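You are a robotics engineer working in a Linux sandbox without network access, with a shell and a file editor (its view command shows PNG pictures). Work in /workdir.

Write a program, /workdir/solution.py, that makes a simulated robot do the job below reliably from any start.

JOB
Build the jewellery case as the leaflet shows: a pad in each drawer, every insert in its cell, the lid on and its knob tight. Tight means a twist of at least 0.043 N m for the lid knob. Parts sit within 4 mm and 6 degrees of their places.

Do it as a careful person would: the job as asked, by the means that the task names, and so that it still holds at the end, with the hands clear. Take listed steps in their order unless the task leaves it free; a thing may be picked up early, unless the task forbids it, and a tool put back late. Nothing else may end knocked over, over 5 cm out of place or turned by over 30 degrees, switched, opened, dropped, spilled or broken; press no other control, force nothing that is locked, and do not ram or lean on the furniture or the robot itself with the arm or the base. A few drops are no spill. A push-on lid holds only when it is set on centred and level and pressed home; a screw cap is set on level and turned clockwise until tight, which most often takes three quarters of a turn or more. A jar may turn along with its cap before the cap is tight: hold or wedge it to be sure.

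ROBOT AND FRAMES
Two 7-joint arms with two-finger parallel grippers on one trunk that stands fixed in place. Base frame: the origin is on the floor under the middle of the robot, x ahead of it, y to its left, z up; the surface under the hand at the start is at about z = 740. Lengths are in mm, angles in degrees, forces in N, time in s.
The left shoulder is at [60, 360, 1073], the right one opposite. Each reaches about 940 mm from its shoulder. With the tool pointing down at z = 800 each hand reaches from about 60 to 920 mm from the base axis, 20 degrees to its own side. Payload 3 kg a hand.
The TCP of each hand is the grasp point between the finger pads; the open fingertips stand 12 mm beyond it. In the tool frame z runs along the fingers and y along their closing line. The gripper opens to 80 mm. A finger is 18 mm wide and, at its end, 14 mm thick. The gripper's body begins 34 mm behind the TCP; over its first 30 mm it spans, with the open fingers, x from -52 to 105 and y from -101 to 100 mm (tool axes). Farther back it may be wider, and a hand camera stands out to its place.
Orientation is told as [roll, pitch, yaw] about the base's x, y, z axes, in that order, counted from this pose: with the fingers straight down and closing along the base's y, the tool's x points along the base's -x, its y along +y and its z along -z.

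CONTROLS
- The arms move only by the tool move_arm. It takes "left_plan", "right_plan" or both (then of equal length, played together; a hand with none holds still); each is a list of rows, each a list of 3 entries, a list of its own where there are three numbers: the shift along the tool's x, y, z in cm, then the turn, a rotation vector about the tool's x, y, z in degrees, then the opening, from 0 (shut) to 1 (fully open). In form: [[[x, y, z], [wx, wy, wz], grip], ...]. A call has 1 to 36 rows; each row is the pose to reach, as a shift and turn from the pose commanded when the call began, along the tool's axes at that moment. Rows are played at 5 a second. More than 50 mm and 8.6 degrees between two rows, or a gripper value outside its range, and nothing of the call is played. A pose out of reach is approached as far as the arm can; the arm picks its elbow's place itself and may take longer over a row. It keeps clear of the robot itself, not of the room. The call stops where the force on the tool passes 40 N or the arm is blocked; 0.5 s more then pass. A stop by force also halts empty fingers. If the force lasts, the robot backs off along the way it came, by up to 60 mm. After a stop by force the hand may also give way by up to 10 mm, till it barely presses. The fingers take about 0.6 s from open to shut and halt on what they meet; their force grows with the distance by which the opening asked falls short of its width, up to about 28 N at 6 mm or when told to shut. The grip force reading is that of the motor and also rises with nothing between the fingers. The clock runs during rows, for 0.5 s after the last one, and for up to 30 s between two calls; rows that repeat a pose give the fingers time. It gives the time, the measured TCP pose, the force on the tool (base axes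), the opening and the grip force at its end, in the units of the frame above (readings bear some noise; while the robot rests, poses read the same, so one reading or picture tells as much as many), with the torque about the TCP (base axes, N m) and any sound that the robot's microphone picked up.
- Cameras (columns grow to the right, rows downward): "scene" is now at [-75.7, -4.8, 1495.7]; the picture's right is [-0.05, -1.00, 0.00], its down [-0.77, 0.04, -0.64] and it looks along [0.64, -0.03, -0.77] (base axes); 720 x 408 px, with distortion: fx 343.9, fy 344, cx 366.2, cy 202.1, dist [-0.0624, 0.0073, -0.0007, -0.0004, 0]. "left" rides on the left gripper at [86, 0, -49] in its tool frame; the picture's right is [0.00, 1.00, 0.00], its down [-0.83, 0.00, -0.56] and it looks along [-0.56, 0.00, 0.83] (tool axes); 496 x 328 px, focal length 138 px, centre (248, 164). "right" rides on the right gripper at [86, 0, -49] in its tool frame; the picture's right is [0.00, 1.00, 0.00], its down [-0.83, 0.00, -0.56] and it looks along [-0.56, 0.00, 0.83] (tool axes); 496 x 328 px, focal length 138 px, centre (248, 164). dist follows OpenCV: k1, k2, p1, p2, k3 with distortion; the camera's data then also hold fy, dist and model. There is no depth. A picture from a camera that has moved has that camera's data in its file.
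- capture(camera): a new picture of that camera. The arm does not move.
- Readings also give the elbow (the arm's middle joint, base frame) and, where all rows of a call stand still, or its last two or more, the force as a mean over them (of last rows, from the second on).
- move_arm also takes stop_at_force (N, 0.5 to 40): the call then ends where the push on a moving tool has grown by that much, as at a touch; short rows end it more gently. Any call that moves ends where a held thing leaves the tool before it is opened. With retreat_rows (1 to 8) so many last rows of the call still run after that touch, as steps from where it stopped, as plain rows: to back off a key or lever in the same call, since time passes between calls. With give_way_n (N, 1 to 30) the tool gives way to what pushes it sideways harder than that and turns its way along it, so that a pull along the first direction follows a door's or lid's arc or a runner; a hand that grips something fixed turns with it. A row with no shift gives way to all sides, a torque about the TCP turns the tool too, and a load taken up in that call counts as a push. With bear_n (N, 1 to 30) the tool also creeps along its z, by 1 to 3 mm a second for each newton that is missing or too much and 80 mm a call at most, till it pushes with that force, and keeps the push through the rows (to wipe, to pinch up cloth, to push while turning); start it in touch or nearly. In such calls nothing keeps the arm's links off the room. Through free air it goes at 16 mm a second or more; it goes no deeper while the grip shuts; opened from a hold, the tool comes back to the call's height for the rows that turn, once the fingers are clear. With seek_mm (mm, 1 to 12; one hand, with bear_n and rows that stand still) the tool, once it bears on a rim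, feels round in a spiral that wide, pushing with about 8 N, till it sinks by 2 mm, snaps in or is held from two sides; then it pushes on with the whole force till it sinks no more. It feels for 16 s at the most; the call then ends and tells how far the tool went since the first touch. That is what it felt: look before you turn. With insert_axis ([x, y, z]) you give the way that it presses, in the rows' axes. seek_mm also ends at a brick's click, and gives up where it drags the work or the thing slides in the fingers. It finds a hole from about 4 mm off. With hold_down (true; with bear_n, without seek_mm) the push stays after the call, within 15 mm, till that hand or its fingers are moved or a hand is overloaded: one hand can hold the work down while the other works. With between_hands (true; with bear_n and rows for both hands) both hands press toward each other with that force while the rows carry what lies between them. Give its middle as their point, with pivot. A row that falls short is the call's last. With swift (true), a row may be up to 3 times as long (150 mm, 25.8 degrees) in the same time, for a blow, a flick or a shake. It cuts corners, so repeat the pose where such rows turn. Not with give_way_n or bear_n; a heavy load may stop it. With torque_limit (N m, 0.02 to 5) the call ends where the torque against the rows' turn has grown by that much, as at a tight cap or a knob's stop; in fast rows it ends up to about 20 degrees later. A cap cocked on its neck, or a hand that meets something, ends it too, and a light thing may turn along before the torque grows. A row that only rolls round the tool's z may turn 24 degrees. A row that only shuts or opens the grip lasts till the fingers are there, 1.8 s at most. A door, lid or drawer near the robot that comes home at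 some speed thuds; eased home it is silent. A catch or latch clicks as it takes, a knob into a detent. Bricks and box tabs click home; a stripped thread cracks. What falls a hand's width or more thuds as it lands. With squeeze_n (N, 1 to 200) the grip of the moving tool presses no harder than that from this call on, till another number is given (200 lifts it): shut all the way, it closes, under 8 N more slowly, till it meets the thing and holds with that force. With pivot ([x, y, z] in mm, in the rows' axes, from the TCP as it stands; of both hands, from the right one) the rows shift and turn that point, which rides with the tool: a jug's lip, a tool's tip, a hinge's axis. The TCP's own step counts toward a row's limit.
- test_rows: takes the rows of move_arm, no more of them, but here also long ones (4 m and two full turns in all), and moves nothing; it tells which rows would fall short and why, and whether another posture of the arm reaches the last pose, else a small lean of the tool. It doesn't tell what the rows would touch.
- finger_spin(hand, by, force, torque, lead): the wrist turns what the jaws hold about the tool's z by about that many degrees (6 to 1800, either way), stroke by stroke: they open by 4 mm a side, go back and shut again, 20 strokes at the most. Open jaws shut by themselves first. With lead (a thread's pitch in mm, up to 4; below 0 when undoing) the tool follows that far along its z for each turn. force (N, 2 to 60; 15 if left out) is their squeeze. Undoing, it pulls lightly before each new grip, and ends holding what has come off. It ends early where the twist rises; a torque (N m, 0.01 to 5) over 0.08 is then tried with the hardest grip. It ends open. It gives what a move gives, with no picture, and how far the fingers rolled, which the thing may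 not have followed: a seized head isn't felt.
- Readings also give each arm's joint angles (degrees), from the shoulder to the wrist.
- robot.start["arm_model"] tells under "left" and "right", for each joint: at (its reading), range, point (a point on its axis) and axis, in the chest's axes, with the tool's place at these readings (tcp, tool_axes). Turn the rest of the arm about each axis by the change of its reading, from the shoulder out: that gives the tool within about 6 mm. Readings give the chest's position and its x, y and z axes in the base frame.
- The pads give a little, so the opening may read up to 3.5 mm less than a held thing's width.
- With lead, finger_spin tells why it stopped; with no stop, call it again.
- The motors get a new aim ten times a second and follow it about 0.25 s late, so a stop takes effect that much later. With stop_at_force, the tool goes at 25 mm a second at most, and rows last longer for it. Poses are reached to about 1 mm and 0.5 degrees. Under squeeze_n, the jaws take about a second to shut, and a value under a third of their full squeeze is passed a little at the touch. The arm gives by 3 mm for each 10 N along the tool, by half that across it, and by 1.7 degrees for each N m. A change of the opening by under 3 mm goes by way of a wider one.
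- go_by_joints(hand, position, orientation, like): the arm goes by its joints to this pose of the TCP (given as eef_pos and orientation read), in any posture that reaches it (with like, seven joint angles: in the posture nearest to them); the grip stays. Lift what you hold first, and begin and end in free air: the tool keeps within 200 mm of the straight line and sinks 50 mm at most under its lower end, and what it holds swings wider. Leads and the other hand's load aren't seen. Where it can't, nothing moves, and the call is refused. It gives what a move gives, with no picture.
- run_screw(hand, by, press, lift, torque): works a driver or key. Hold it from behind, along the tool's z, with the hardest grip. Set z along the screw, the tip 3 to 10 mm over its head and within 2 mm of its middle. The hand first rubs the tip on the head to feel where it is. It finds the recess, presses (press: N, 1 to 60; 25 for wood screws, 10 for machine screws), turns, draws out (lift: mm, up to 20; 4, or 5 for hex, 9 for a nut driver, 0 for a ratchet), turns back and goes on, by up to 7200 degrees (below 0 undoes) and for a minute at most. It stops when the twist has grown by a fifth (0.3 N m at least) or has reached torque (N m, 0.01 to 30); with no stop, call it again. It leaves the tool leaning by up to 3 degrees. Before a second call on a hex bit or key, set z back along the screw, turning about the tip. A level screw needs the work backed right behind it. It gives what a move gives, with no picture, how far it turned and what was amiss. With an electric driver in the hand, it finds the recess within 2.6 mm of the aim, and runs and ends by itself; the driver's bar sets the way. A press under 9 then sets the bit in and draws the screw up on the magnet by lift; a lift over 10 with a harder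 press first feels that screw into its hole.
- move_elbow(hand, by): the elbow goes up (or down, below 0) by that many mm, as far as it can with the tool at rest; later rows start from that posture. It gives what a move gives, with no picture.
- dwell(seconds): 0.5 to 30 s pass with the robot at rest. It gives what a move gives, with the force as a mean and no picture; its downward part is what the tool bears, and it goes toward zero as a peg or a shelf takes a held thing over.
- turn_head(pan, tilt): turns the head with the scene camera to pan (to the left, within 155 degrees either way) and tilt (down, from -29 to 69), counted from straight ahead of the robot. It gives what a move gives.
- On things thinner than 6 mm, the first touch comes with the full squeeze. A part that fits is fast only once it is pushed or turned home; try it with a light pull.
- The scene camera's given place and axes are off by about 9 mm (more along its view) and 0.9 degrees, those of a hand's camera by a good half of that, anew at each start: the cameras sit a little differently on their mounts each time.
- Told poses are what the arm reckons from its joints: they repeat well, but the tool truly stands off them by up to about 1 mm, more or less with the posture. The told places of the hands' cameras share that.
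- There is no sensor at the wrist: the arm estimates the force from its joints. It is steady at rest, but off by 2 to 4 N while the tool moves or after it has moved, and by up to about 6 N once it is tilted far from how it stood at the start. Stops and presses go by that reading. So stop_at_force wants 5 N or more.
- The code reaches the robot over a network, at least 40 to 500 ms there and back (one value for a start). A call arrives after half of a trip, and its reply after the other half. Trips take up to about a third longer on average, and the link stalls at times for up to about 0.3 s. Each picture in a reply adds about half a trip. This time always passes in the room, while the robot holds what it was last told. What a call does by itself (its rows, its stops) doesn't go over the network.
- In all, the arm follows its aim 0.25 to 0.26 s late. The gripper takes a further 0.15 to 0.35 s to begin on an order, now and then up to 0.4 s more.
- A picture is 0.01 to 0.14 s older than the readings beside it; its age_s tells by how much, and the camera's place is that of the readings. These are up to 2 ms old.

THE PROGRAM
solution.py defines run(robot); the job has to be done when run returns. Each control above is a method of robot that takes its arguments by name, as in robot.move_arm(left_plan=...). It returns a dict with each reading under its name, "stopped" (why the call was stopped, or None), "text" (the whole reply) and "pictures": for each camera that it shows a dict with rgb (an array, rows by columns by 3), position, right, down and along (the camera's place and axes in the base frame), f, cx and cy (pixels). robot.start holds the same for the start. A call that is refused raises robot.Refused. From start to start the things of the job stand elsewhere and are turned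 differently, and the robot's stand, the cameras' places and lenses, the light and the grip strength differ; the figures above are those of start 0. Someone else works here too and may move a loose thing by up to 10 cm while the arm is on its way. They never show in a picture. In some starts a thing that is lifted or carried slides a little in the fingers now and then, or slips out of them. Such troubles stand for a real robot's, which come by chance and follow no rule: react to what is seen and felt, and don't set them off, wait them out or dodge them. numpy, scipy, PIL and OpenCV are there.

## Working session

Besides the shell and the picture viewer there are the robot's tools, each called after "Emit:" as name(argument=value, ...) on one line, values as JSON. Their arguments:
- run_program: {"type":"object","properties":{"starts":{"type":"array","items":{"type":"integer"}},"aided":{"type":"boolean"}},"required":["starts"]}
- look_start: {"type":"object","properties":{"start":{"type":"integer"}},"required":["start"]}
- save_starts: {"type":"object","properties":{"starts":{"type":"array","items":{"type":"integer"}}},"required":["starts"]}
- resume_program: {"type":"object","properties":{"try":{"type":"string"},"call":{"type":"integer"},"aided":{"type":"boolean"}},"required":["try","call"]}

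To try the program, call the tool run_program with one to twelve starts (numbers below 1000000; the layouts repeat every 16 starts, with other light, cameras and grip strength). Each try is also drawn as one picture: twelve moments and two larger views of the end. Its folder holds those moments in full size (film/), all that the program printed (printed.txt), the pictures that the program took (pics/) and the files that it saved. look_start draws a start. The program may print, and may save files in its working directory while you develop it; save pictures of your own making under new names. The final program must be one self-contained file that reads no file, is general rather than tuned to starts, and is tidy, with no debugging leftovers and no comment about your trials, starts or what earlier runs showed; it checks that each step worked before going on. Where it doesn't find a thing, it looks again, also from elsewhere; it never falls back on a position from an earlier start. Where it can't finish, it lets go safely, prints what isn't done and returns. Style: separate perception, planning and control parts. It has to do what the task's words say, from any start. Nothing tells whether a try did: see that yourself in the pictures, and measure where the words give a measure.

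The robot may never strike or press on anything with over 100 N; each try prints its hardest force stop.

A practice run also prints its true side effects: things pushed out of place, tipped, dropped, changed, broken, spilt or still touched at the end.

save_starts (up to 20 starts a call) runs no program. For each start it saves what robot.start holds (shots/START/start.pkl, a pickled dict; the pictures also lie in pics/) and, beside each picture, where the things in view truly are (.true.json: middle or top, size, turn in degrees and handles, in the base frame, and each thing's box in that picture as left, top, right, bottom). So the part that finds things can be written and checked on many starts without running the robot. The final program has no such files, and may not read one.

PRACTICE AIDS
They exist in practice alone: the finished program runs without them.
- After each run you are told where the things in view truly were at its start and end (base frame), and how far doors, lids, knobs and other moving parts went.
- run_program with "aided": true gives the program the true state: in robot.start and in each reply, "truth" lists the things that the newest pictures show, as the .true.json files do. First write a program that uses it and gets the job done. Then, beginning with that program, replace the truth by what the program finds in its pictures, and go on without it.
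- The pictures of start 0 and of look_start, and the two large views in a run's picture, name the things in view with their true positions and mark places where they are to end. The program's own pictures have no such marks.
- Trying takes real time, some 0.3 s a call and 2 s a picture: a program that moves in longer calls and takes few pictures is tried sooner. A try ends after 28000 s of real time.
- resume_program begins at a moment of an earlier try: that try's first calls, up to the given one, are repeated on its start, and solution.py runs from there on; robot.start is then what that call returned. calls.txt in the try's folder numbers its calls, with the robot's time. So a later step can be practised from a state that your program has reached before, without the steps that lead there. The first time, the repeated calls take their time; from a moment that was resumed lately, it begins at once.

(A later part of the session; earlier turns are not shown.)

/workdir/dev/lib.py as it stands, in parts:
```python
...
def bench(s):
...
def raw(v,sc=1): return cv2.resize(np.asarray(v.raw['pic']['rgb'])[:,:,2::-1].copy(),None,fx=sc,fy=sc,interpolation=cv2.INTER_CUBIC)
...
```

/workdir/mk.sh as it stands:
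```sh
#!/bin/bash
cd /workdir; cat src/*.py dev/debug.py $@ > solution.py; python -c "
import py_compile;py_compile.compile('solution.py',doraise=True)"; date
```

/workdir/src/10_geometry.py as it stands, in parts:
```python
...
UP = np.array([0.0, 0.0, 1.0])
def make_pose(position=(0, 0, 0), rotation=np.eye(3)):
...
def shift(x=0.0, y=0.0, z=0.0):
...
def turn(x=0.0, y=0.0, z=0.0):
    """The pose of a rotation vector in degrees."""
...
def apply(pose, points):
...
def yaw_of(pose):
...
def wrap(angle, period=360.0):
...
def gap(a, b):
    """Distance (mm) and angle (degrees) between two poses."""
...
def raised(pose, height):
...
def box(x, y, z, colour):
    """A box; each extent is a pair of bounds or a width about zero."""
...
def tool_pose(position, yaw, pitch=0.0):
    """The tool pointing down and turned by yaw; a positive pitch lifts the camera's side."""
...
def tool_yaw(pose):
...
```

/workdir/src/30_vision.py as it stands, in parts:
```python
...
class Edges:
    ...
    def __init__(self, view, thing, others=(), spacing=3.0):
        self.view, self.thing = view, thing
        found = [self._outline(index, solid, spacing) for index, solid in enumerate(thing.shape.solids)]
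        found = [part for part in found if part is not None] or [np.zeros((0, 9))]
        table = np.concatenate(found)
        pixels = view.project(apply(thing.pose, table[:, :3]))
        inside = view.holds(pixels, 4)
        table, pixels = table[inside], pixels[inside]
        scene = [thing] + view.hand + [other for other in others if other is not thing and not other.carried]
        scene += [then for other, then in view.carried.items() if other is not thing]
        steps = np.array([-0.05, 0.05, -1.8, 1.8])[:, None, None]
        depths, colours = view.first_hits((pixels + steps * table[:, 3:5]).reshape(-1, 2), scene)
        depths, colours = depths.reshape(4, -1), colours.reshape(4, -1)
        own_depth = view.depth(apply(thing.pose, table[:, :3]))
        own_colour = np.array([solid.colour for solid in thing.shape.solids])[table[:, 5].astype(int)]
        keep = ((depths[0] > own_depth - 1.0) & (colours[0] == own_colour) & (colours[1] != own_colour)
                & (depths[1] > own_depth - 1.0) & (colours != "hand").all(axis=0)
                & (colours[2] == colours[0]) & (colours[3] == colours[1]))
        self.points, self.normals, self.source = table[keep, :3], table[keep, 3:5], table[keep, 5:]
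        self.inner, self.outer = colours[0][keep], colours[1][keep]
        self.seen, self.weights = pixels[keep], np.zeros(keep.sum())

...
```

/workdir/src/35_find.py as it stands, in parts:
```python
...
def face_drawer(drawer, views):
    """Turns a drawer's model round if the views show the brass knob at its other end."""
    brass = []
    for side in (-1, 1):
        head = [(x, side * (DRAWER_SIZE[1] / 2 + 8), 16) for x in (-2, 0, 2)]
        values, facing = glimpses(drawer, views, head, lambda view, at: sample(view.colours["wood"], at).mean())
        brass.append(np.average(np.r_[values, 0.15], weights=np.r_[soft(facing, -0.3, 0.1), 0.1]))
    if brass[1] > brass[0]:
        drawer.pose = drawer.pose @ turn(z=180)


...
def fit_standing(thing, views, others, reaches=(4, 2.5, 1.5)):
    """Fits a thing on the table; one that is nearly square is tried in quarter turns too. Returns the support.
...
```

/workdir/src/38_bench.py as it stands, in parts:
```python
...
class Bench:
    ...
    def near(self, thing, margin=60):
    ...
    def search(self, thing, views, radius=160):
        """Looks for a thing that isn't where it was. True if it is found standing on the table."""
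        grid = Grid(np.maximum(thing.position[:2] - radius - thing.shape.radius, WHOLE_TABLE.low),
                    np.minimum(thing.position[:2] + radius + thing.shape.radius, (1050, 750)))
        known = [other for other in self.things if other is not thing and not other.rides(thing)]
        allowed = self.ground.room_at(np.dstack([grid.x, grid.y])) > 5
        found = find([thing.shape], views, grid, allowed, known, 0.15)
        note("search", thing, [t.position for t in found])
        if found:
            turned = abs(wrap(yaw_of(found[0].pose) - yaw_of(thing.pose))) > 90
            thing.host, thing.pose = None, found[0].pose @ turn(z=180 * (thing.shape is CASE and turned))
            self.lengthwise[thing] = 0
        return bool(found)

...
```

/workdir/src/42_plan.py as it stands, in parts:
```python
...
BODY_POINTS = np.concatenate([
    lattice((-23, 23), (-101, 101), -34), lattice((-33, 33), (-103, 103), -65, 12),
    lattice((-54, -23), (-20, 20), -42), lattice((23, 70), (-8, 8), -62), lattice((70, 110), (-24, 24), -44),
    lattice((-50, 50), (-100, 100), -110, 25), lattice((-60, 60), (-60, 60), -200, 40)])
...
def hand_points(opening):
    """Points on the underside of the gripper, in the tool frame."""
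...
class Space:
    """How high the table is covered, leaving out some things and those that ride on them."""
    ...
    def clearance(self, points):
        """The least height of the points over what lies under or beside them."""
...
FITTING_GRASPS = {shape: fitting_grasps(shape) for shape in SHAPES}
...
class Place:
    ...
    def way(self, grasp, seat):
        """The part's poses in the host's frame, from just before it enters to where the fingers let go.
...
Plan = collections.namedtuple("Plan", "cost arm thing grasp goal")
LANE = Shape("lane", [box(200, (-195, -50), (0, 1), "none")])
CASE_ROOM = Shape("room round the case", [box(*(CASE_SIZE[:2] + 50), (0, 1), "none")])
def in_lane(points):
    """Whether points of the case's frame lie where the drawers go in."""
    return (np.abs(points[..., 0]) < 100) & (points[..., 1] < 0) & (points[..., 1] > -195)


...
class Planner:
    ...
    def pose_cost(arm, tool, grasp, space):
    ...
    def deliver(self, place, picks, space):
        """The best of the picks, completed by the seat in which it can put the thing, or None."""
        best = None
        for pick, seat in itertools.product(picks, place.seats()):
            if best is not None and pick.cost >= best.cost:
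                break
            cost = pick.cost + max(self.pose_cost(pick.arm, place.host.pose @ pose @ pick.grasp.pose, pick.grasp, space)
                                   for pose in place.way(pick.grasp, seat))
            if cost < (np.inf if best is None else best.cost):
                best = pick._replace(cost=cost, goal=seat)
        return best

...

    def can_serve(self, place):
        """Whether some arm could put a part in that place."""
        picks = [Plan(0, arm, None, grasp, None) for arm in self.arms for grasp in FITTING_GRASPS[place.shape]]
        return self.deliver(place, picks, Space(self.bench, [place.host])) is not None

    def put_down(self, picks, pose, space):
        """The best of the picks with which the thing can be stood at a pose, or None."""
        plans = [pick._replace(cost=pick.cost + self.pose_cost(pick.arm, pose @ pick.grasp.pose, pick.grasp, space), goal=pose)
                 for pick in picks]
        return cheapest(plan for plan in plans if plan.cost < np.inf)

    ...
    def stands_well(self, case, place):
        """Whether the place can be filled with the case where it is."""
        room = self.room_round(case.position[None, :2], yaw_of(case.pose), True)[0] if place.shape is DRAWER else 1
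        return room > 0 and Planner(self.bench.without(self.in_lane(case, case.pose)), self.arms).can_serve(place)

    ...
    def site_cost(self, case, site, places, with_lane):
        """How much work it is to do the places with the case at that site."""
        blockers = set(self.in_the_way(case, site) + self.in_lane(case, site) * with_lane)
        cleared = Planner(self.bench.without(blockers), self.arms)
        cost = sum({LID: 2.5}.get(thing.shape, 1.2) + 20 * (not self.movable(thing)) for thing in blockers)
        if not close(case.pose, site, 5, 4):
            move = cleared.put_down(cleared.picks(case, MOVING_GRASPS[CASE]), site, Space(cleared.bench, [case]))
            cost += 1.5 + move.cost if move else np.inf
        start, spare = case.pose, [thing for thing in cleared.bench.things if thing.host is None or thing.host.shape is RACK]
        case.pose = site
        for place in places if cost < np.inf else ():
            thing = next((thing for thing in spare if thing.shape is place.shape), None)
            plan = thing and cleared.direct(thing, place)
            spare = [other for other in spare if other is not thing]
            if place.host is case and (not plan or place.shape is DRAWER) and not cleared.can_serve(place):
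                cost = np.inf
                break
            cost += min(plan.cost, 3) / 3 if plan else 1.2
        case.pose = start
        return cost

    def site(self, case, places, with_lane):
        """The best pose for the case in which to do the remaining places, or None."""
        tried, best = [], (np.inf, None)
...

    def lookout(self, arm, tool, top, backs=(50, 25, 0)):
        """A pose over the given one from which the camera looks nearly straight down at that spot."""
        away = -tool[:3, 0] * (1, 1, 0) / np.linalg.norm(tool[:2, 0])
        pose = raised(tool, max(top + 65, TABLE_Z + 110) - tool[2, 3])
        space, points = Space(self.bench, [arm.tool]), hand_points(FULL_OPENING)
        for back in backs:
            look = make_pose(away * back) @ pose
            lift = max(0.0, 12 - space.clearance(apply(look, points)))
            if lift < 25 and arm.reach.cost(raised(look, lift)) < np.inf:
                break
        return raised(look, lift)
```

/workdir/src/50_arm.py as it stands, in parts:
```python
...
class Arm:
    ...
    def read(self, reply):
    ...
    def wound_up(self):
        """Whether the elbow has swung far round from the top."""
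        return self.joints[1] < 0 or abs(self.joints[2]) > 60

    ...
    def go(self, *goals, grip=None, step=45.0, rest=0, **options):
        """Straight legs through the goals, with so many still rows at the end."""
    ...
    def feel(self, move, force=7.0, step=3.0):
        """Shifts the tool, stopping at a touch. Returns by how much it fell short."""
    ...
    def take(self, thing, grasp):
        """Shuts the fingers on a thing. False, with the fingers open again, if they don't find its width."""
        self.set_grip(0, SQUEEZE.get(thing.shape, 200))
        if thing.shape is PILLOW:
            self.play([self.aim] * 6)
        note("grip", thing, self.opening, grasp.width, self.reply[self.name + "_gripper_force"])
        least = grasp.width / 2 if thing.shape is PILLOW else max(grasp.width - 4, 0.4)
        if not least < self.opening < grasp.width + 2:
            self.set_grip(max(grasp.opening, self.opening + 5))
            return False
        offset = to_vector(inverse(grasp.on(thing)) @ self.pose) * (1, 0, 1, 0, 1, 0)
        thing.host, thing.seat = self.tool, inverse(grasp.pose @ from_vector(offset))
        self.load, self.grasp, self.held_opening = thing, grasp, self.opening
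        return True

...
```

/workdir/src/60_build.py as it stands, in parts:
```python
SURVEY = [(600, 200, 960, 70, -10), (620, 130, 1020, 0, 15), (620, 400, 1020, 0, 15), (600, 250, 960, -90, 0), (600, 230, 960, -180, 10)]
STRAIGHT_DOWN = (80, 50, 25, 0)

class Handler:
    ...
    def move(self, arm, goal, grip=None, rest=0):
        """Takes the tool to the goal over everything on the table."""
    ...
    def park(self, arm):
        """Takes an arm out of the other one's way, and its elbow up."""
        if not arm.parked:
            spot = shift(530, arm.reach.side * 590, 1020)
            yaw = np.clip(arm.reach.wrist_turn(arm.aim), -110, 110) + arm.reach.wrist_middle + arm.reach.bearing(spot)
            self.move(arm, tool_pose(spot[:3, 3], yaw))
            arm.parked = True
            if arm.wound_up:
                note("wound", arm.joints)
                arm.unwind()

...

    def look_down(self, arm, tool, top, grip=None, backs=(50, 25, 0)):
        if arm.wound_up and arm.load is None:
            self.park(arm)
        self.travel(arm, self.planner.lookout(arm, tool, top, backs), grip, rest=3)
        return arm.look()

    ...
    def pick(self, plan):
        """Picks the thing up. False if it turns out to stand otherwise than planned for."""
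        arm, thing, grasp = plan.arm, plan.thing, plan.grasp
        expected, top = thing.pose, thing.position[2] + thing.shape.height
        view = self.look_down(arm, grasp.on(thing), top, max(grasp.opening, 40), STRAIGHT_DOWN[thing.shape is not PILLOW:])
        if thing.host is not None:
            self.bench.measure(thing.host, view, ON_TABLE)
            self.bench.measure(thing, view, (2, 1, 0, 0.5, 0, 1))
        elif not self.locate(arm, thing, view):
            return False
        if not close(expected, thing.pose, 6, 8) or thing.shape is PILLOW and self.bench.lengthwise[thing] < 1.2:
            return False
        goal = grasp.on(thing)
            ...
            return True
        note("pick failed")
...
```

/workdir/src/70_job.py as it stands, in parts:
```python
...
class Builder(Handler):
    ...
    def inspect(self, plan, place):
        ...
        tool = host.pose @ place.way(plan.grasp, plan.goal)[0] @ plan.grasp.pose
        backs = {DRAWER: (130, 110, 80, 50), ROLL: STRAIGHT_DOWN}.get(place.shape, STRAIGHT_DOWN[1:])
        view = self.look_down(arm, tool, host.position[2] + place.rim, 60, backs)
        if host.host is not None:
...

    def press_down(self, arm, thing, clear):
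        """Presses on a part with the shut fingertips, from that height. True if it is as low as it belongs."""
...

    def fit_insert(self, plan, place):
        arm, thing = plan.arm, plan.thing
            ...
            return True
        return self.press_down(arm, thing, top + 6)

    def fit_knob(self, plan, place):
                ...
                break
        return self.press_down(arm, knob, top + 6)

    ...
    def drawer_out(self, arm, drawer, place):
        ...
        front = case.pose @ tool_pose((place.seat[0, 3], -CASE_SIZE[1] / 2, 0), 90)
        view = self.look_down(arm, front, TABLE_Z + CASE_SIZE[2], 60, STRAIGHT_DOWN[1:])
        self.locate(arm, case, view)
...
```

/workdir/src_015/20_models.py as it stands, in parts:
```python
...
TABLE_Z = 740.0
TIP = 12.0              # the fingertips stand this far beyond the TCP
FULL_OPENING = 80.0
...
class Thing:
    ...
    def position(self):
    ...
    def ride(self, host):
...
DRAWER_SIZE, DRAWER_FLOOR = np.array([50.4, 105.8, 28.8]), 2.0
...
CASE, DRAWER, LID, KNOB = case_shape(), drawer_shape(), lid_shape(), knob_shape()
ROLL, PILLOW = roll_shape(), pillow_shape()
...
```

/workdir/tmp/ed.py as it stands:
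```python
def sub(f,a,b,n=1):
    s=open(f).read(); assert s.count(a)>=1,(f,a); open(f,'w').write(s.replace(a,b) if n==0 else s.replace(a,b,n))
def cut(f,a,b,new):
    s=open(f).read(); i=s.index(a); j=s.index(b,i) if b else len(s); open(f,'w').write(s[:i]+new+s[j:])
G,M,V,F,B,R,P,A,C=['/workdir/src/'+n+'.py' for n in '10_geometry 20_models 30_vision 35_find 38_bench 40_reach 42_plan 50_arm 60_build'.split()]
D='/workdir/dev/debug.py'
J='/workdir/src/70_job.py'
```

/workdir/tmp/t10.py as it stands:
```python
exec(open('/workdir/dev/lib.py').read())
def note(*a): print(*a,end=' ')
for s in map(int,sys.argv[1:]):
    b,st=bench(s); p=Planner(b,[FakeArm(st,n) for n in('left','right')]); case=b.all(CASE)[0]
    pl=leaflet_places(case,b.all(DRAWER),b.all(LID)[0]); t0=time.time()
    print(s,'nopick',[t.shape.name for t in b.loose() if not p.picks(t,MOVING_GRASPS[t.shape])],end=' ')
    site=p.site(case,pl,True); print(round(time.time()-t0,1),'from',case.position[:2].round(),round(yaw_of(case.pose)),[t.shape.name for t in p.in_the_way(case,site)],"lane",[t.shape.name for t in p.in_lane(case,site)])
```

```bash
cd /workdir && python - <<'E'
exec(open('/workdir/tmp/ed.py').read())
# lookout
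cut(P,'    def lookout(self, arm, tool, top, backs',None,'''    def lookout(self, arm, tool, top, backs):
        """A pose over the given one, and drawn back from it, from which the camera looks nearly straight down at that spot."""
        level = tool_pose((*tool[:2, 3], max(top + 65, TABLE_Z + 110)), tool_yaw(tool))
        space, points = Space(self.bench, [arm.tool]), hand_points(FULL_OPENING)
        for axes, back in itertools.product((level[:3, :3], tool[:3, :3]), backs):
            look = make_pose((level @ shift(x=-back))[:3, 3], axes)
            lift = max(0.0, 12 - space.clearance(apply(look, points)))
            if lift < 25 and arm.reach.cost(raised(look, lift)) < np.inf:
                break
        return raised(look, lift)

    def pressing_pose(self, arm, thing, spot):
        """The pose in which the shut fingertips touch a spot on a fitted part, or None if the hand can't get down there."""
        space, points = Space(self.bench, [thing.host.host or thing.host]), hand_points(0)
        poses = (tool_pose(spot + TIP * UP, tool_yaw(arm.aim) + yaw) for yaw in (0, 90, -90))
        return next((pose for pose in poses if arm.reach.cost(pose) + space.cost(apply(raised(pose, -2), points[:len(BODY_POINTS)])) < np.inf), None)
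''')
sub(P,'''            cost = pick.cost + max(self.pose_cost(pick.arm, place.host.pose @ pose @ pick.grasp.pose, pick.grasp, space)
                                   for pose in place.way(pick.grasp, seat))''','''            poses = place.way(pick.grasp, seat) + [shift(y=-DRAWER_SIZE[1] - 45) @ seat] * (place.shape is DRAWER)
            cost = pick.cost + max(self.pose_cost(pick.arm, place.host.pose @ pose @ pick.grasp.pose, pick.grasp, space) for pose in poses)''')
cut(P,'    def can_serve(self, place):','    def put_down','''    def serving_cost(self, place):
        """How hard it is for the better arm to put a part in that place."""
        picks = [Plan(0, arm, None, grasp, None) for arm in self.arms for grasp in FITTING_GRASPS[place.shape]]
        plan = self.deliver(place, picks, Space(self.bench, [place.host]))
        return plan.cost if plan else np.inf

''')
sub(P,'self.arms).can_serve(place)','self.arms).serving_cost(place) < np.inf')
sub(P,'''            if place.host is case and (not plan or place.shape is DRAWER) and not cleared.can_serve(place):
                cost = np.inf
                break
            cost += min(plan.cost, 3) / 3 if plan else 1.2
''','''            cost += min(plan.cost, 3) / 3 if plan else 1.2
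            if place.host is case and (not plan or place.shape is DRAWER):
                cost += cleared.serving_cost(place)
            if cost == np.inf:
                break
''')
sub(P,'box(200, (-195, -50), (0, 1), "none")','box(224, (-195, -50), (0, 1), "none")')
sub(P,'(np.abs(points[..., 0]) < 100)','(np.abs(points[..., 0]) < 108)')
# handler
sub(C,'spot = shift(530, arm.reach.side * 590, 1020)','spot = shift(600, arm.reach.side * 620, 990)')
sub(C,'STRAIGHT_DOWN = (80, 50, 25, 0)','''BACKS = {PILLOW: (80, 50, 25, 0), DRAWER: (30, 0)}''')
sub(C,'def look_down(self, arm, tool, top, grip=None, backs=(50, 25, 0)):','def look_down(self, arm, tool, top, grip=None, backs=None):')
sub(C,'lookout(arm, tool, top, backs)','lookout(arm, tool, top, backs or (50, 25, 0))')
sub(C,'STRAIGHT_DOWN[thing.shape is not PILLOW:])','BACKS.get(thing.shape))')
sub(A,'self.joints[1] < 0 or abs(self.joints[2]) > 60','abs(self.joints[2]) > 60 and abs(self.joints[1]) > 10')
sub(J,'''        backs = {DRAWER: (130, 110, 80, 50), ROLL: STRAIGHT_DOWN}.get(place.shape, STRAIGHT_DOWN[1:])
        view = self.look_down(arm, tool, host.position[2] + place.rim, 60, backs)''','''        view = self.look_down(arm, tool, host.position[2] + place.rim, 60, (120, 90, 60, 30) if place.shape is DRAWER else BACKS.get(host.shape))''')
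sub(J,', 60, STRAIGHT_DOWN[1:])',', 60)')
cut(J,'    def press_down(self','    def fit_insert','''    def press_down(self, arm, place, thing, clear):
        """Presses on a part with the shut fingertips, from that height. True if it is as low as it belongs."""
        top = apply(place.host.pose @ place.seat, (0, 1.5 * place.off_wall, thing.shape.height - 2 * (thing.shape is PILLOW)))
        touch = self.planner.pressing_pose(arm, thing, top)
        arm.go(raised(arm.aim, clear + TIP - arm.aim[2, 3]))
        if touch is None:
            return True
        self.move(arm, raised(touch, clear - top[2]), 0, rest=2)
        for force in (7, 12):
            arm.feel((touch[2, 3] - 3 - arm.pose[2, 3]) * UP, force, 3)
            excess = arm.pose[2, 3] - touch[2, 3]
            if excess < 1.6:
                break
        note("excess", thing, excess)
        arm.go(raised(arm.aim, clear + TIP - arm.aim[2, 3]))
        if excess > 2.6:
            thing.ride(None)
            self.bench.lost = thing
        return excess <= 2.6

''')
sub(J,'''        top = apply(place.host.pose @ place.seat, (0, 1.5 * place.off_wall, thing.shape.height - 2 * (thing.shape is PILLOW)))''','''        top = thing.position + place.host.pose[:3, :3] @ (0, 1.5 * place.off_wall, thing.shape.height - 2 * (thing.shape is PILLOW))''')
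sub(J,'self.press_down(arm, thing, top + 6)','self.press_down(arm, place, thing, top + 6)')
sub(J,'self.press_down(arm, knob, top + 6)','self.press_down(arm, place, knob, top + 6)')
sub(J,'''        self.move(arm, raised(touch, clear - top[2]), 0, rest=2)
''','''        arm.go(raised(touch, clear - top[2]), grip=0, rest=4)
''')
# vision
sub(V,'''                & (colours[2] == colours[0]) & (colours[3] == colours[1]))''','''                & (colours[2] == colours[0]) & (colours[3] == colours[1])
                & ~((colours[1] == "dark") & (thing.shape is DRAWER)))''')
sub(B,'''        if thing.shape is PILLOW:
            thing.pose = thing.pose @ turn(z=90 * round''','''        if thing.shape is DRAWER:
            face_drawer(thing, [view])
        if thing.shape is PILLOW:
            thing.pose = thing.pose @ turn(z=90 * round''')
sub(B,'''thing.host, thing.pose = None, found[0].pose @ turn(z=180 * (thing.shape is CASE and turned))
''','''thing.host, thing.pose = None, found[0].pose @ turn(z=180 * turned)
            if thing.shape is DRAWER:
                face_drawer(thing, views)
''')
sub(F,'    if brass[1] > brass[0]:','    if brass[1] > brass[0] + 0.03:')
E
./mk.sh; cat > tmp/fd.py <<'E'
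exec(open('/workdir/dev/lib.py').read())
import re
for d in sorted(glob.glob('runs/'+sys.argv[1])):
    run=d[5:]; out=[]
    for m in re.finditer(r'standing drawer ([\d.]+) .* v(\d+)',open(d+'/log.txt').read()):
        n=int(m[2]); v,th=look(run,n,True); tr=v.raw['truth']; tr=tr['things'] if isinstance(tr,dict) else tr
        t=min([t for t in th if t.shape is DRAWER and not t.carried],key=lambda t:np.linalg.norm(t.position[:2]-(v.tool[:2,3]+v.pose[:2,3])/2))
        c=[q for q in tr if q['name']=='small drawer' and np.linalg.norm(q['centre'][:2]-t.position[:2])<8]
        if not c: continue
        if abs(wrap(yaw_of(t.pose)-c[0]['yaw']))>90: t.pose=t.pose@turn(z=180)
        p=t.pose; s=fit_standing(t,[v],v.bench.near(t),(6,3,2,1.5)); face_drawer(t,[v]); a=gap(p,t.pose)[1]<90
        t.pose=p@turn(z=180); face_drawer(t,[v]); b=gap(p,t.pose)[1]<90
        out.append('%.1f%s%s'%(s,'' if a else 'BROKE%d'%n,'' if b else '?'))
    print(run,*out)
E
python tmp/fd.py '01[57]*'; (python tmp/t10.py 0 1 2 3 > tmp/a.txt & python tmp/t10.py 4 5 6 7 > tmp/b.txt; wait); cat tmp/a.txt tmp/b.txt | cut -c1-220
```

```text
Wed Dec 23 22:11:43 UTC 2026
015_start0 0.8 0.6 0.6 0.6 0.9 0.9 1.0
015_start1 0.9 0.8 0.6 1.0 0.9 1.0
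015_start2 1.0 1.0 0.8 0.9 0.9 0.9
015_start3 0.8 0.6 0.6 0.9 0.9 0.7 0.8 0.8 0.8 0.8 0.9 0.8
015_start4 0.8 0.9 1.0 0.9 0.4 1.0 1.0
015_start5 1.0 0.8 1.0 0.9 0.8
015_start7 1.0 0.6 0.6 1.0 0.9 0.9 1.0 0.9
015_start8 0.9 0.6 0.6 1.0 0.9 0.5 1.0 1.0 1.0 1.0
017_start16 1.0 0.9 0.7 0.9 1.0? 0.6? 1.0? 0.3? 1.0 0.7?
017_start18 0.8 1.0
017_start19 0.9 1.0 1.0 1.0 1.0 1.0 0.9 1.0 0.9 1.0 0.9
017_start21 1.0 0.7 1.0 0.8 1.0? 0.6 1.0? 1.0 1.0 1.0 0.9 0.9 1.0 1.0 0.9 0.9 0.9 1.0 0.9 0.9 0.9 0.9 0.9 0.9 0.9 0.9 1.0 0.9 0.9 1.0 1.0
0 nopick [] site 14 10.04643297095894 (array([600.,   0.]), -15.000000000000002) 2.3 from [ 618. -116.] 87 ['drawer', 'drawer pad'] lane ['drawer']
1 nopick [] site 14 8.11706247546265 (array([640., 100.]), 150.0) 2.2 from [712.  83.] -131 [] lane []
2 nopick [] site 14 12.302061993075252 (array([600.,   0.]), 150.0) 2.3 from [751.  15.] 171 ['drawer'] lane ['drawer', 'drawer pad']
3 nopick [] site 14 10.566666666666666 (array([560.,  20.]), -105.00000000000001) 2.3 from [695.  -9.] -147 ['drawer', 'drawer'] lane ['drawer', 'drawer']
4 nopick ['drawer pad'] site 14 13.27739153109038 (array([580., 120.]), 105.00000000000001) 2.4 from [ 707. -215.] -1 ['drawer pad'] lane ['drawer pad']
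5 nopick [] site 14 10.977565732194666 (array([600., -20.]), 165.0) 2.4 from [768. 106.] 85 ['drawer pad', 'ring roll'] lane ['drawer pad']
6 nopick ['drawer pad'] site 14 7.500000000000001 (array([400., -80.]), 180.0) 2.3 from [445. -12.] 106 [] lane []
7 nopick ['drawer pad'] site 14 12.68606340086832 (array([560.,  60.]), 15.000000000000002) 2.4 from [663. -49.] -179 ['drawer'] lane ['drawer']
```

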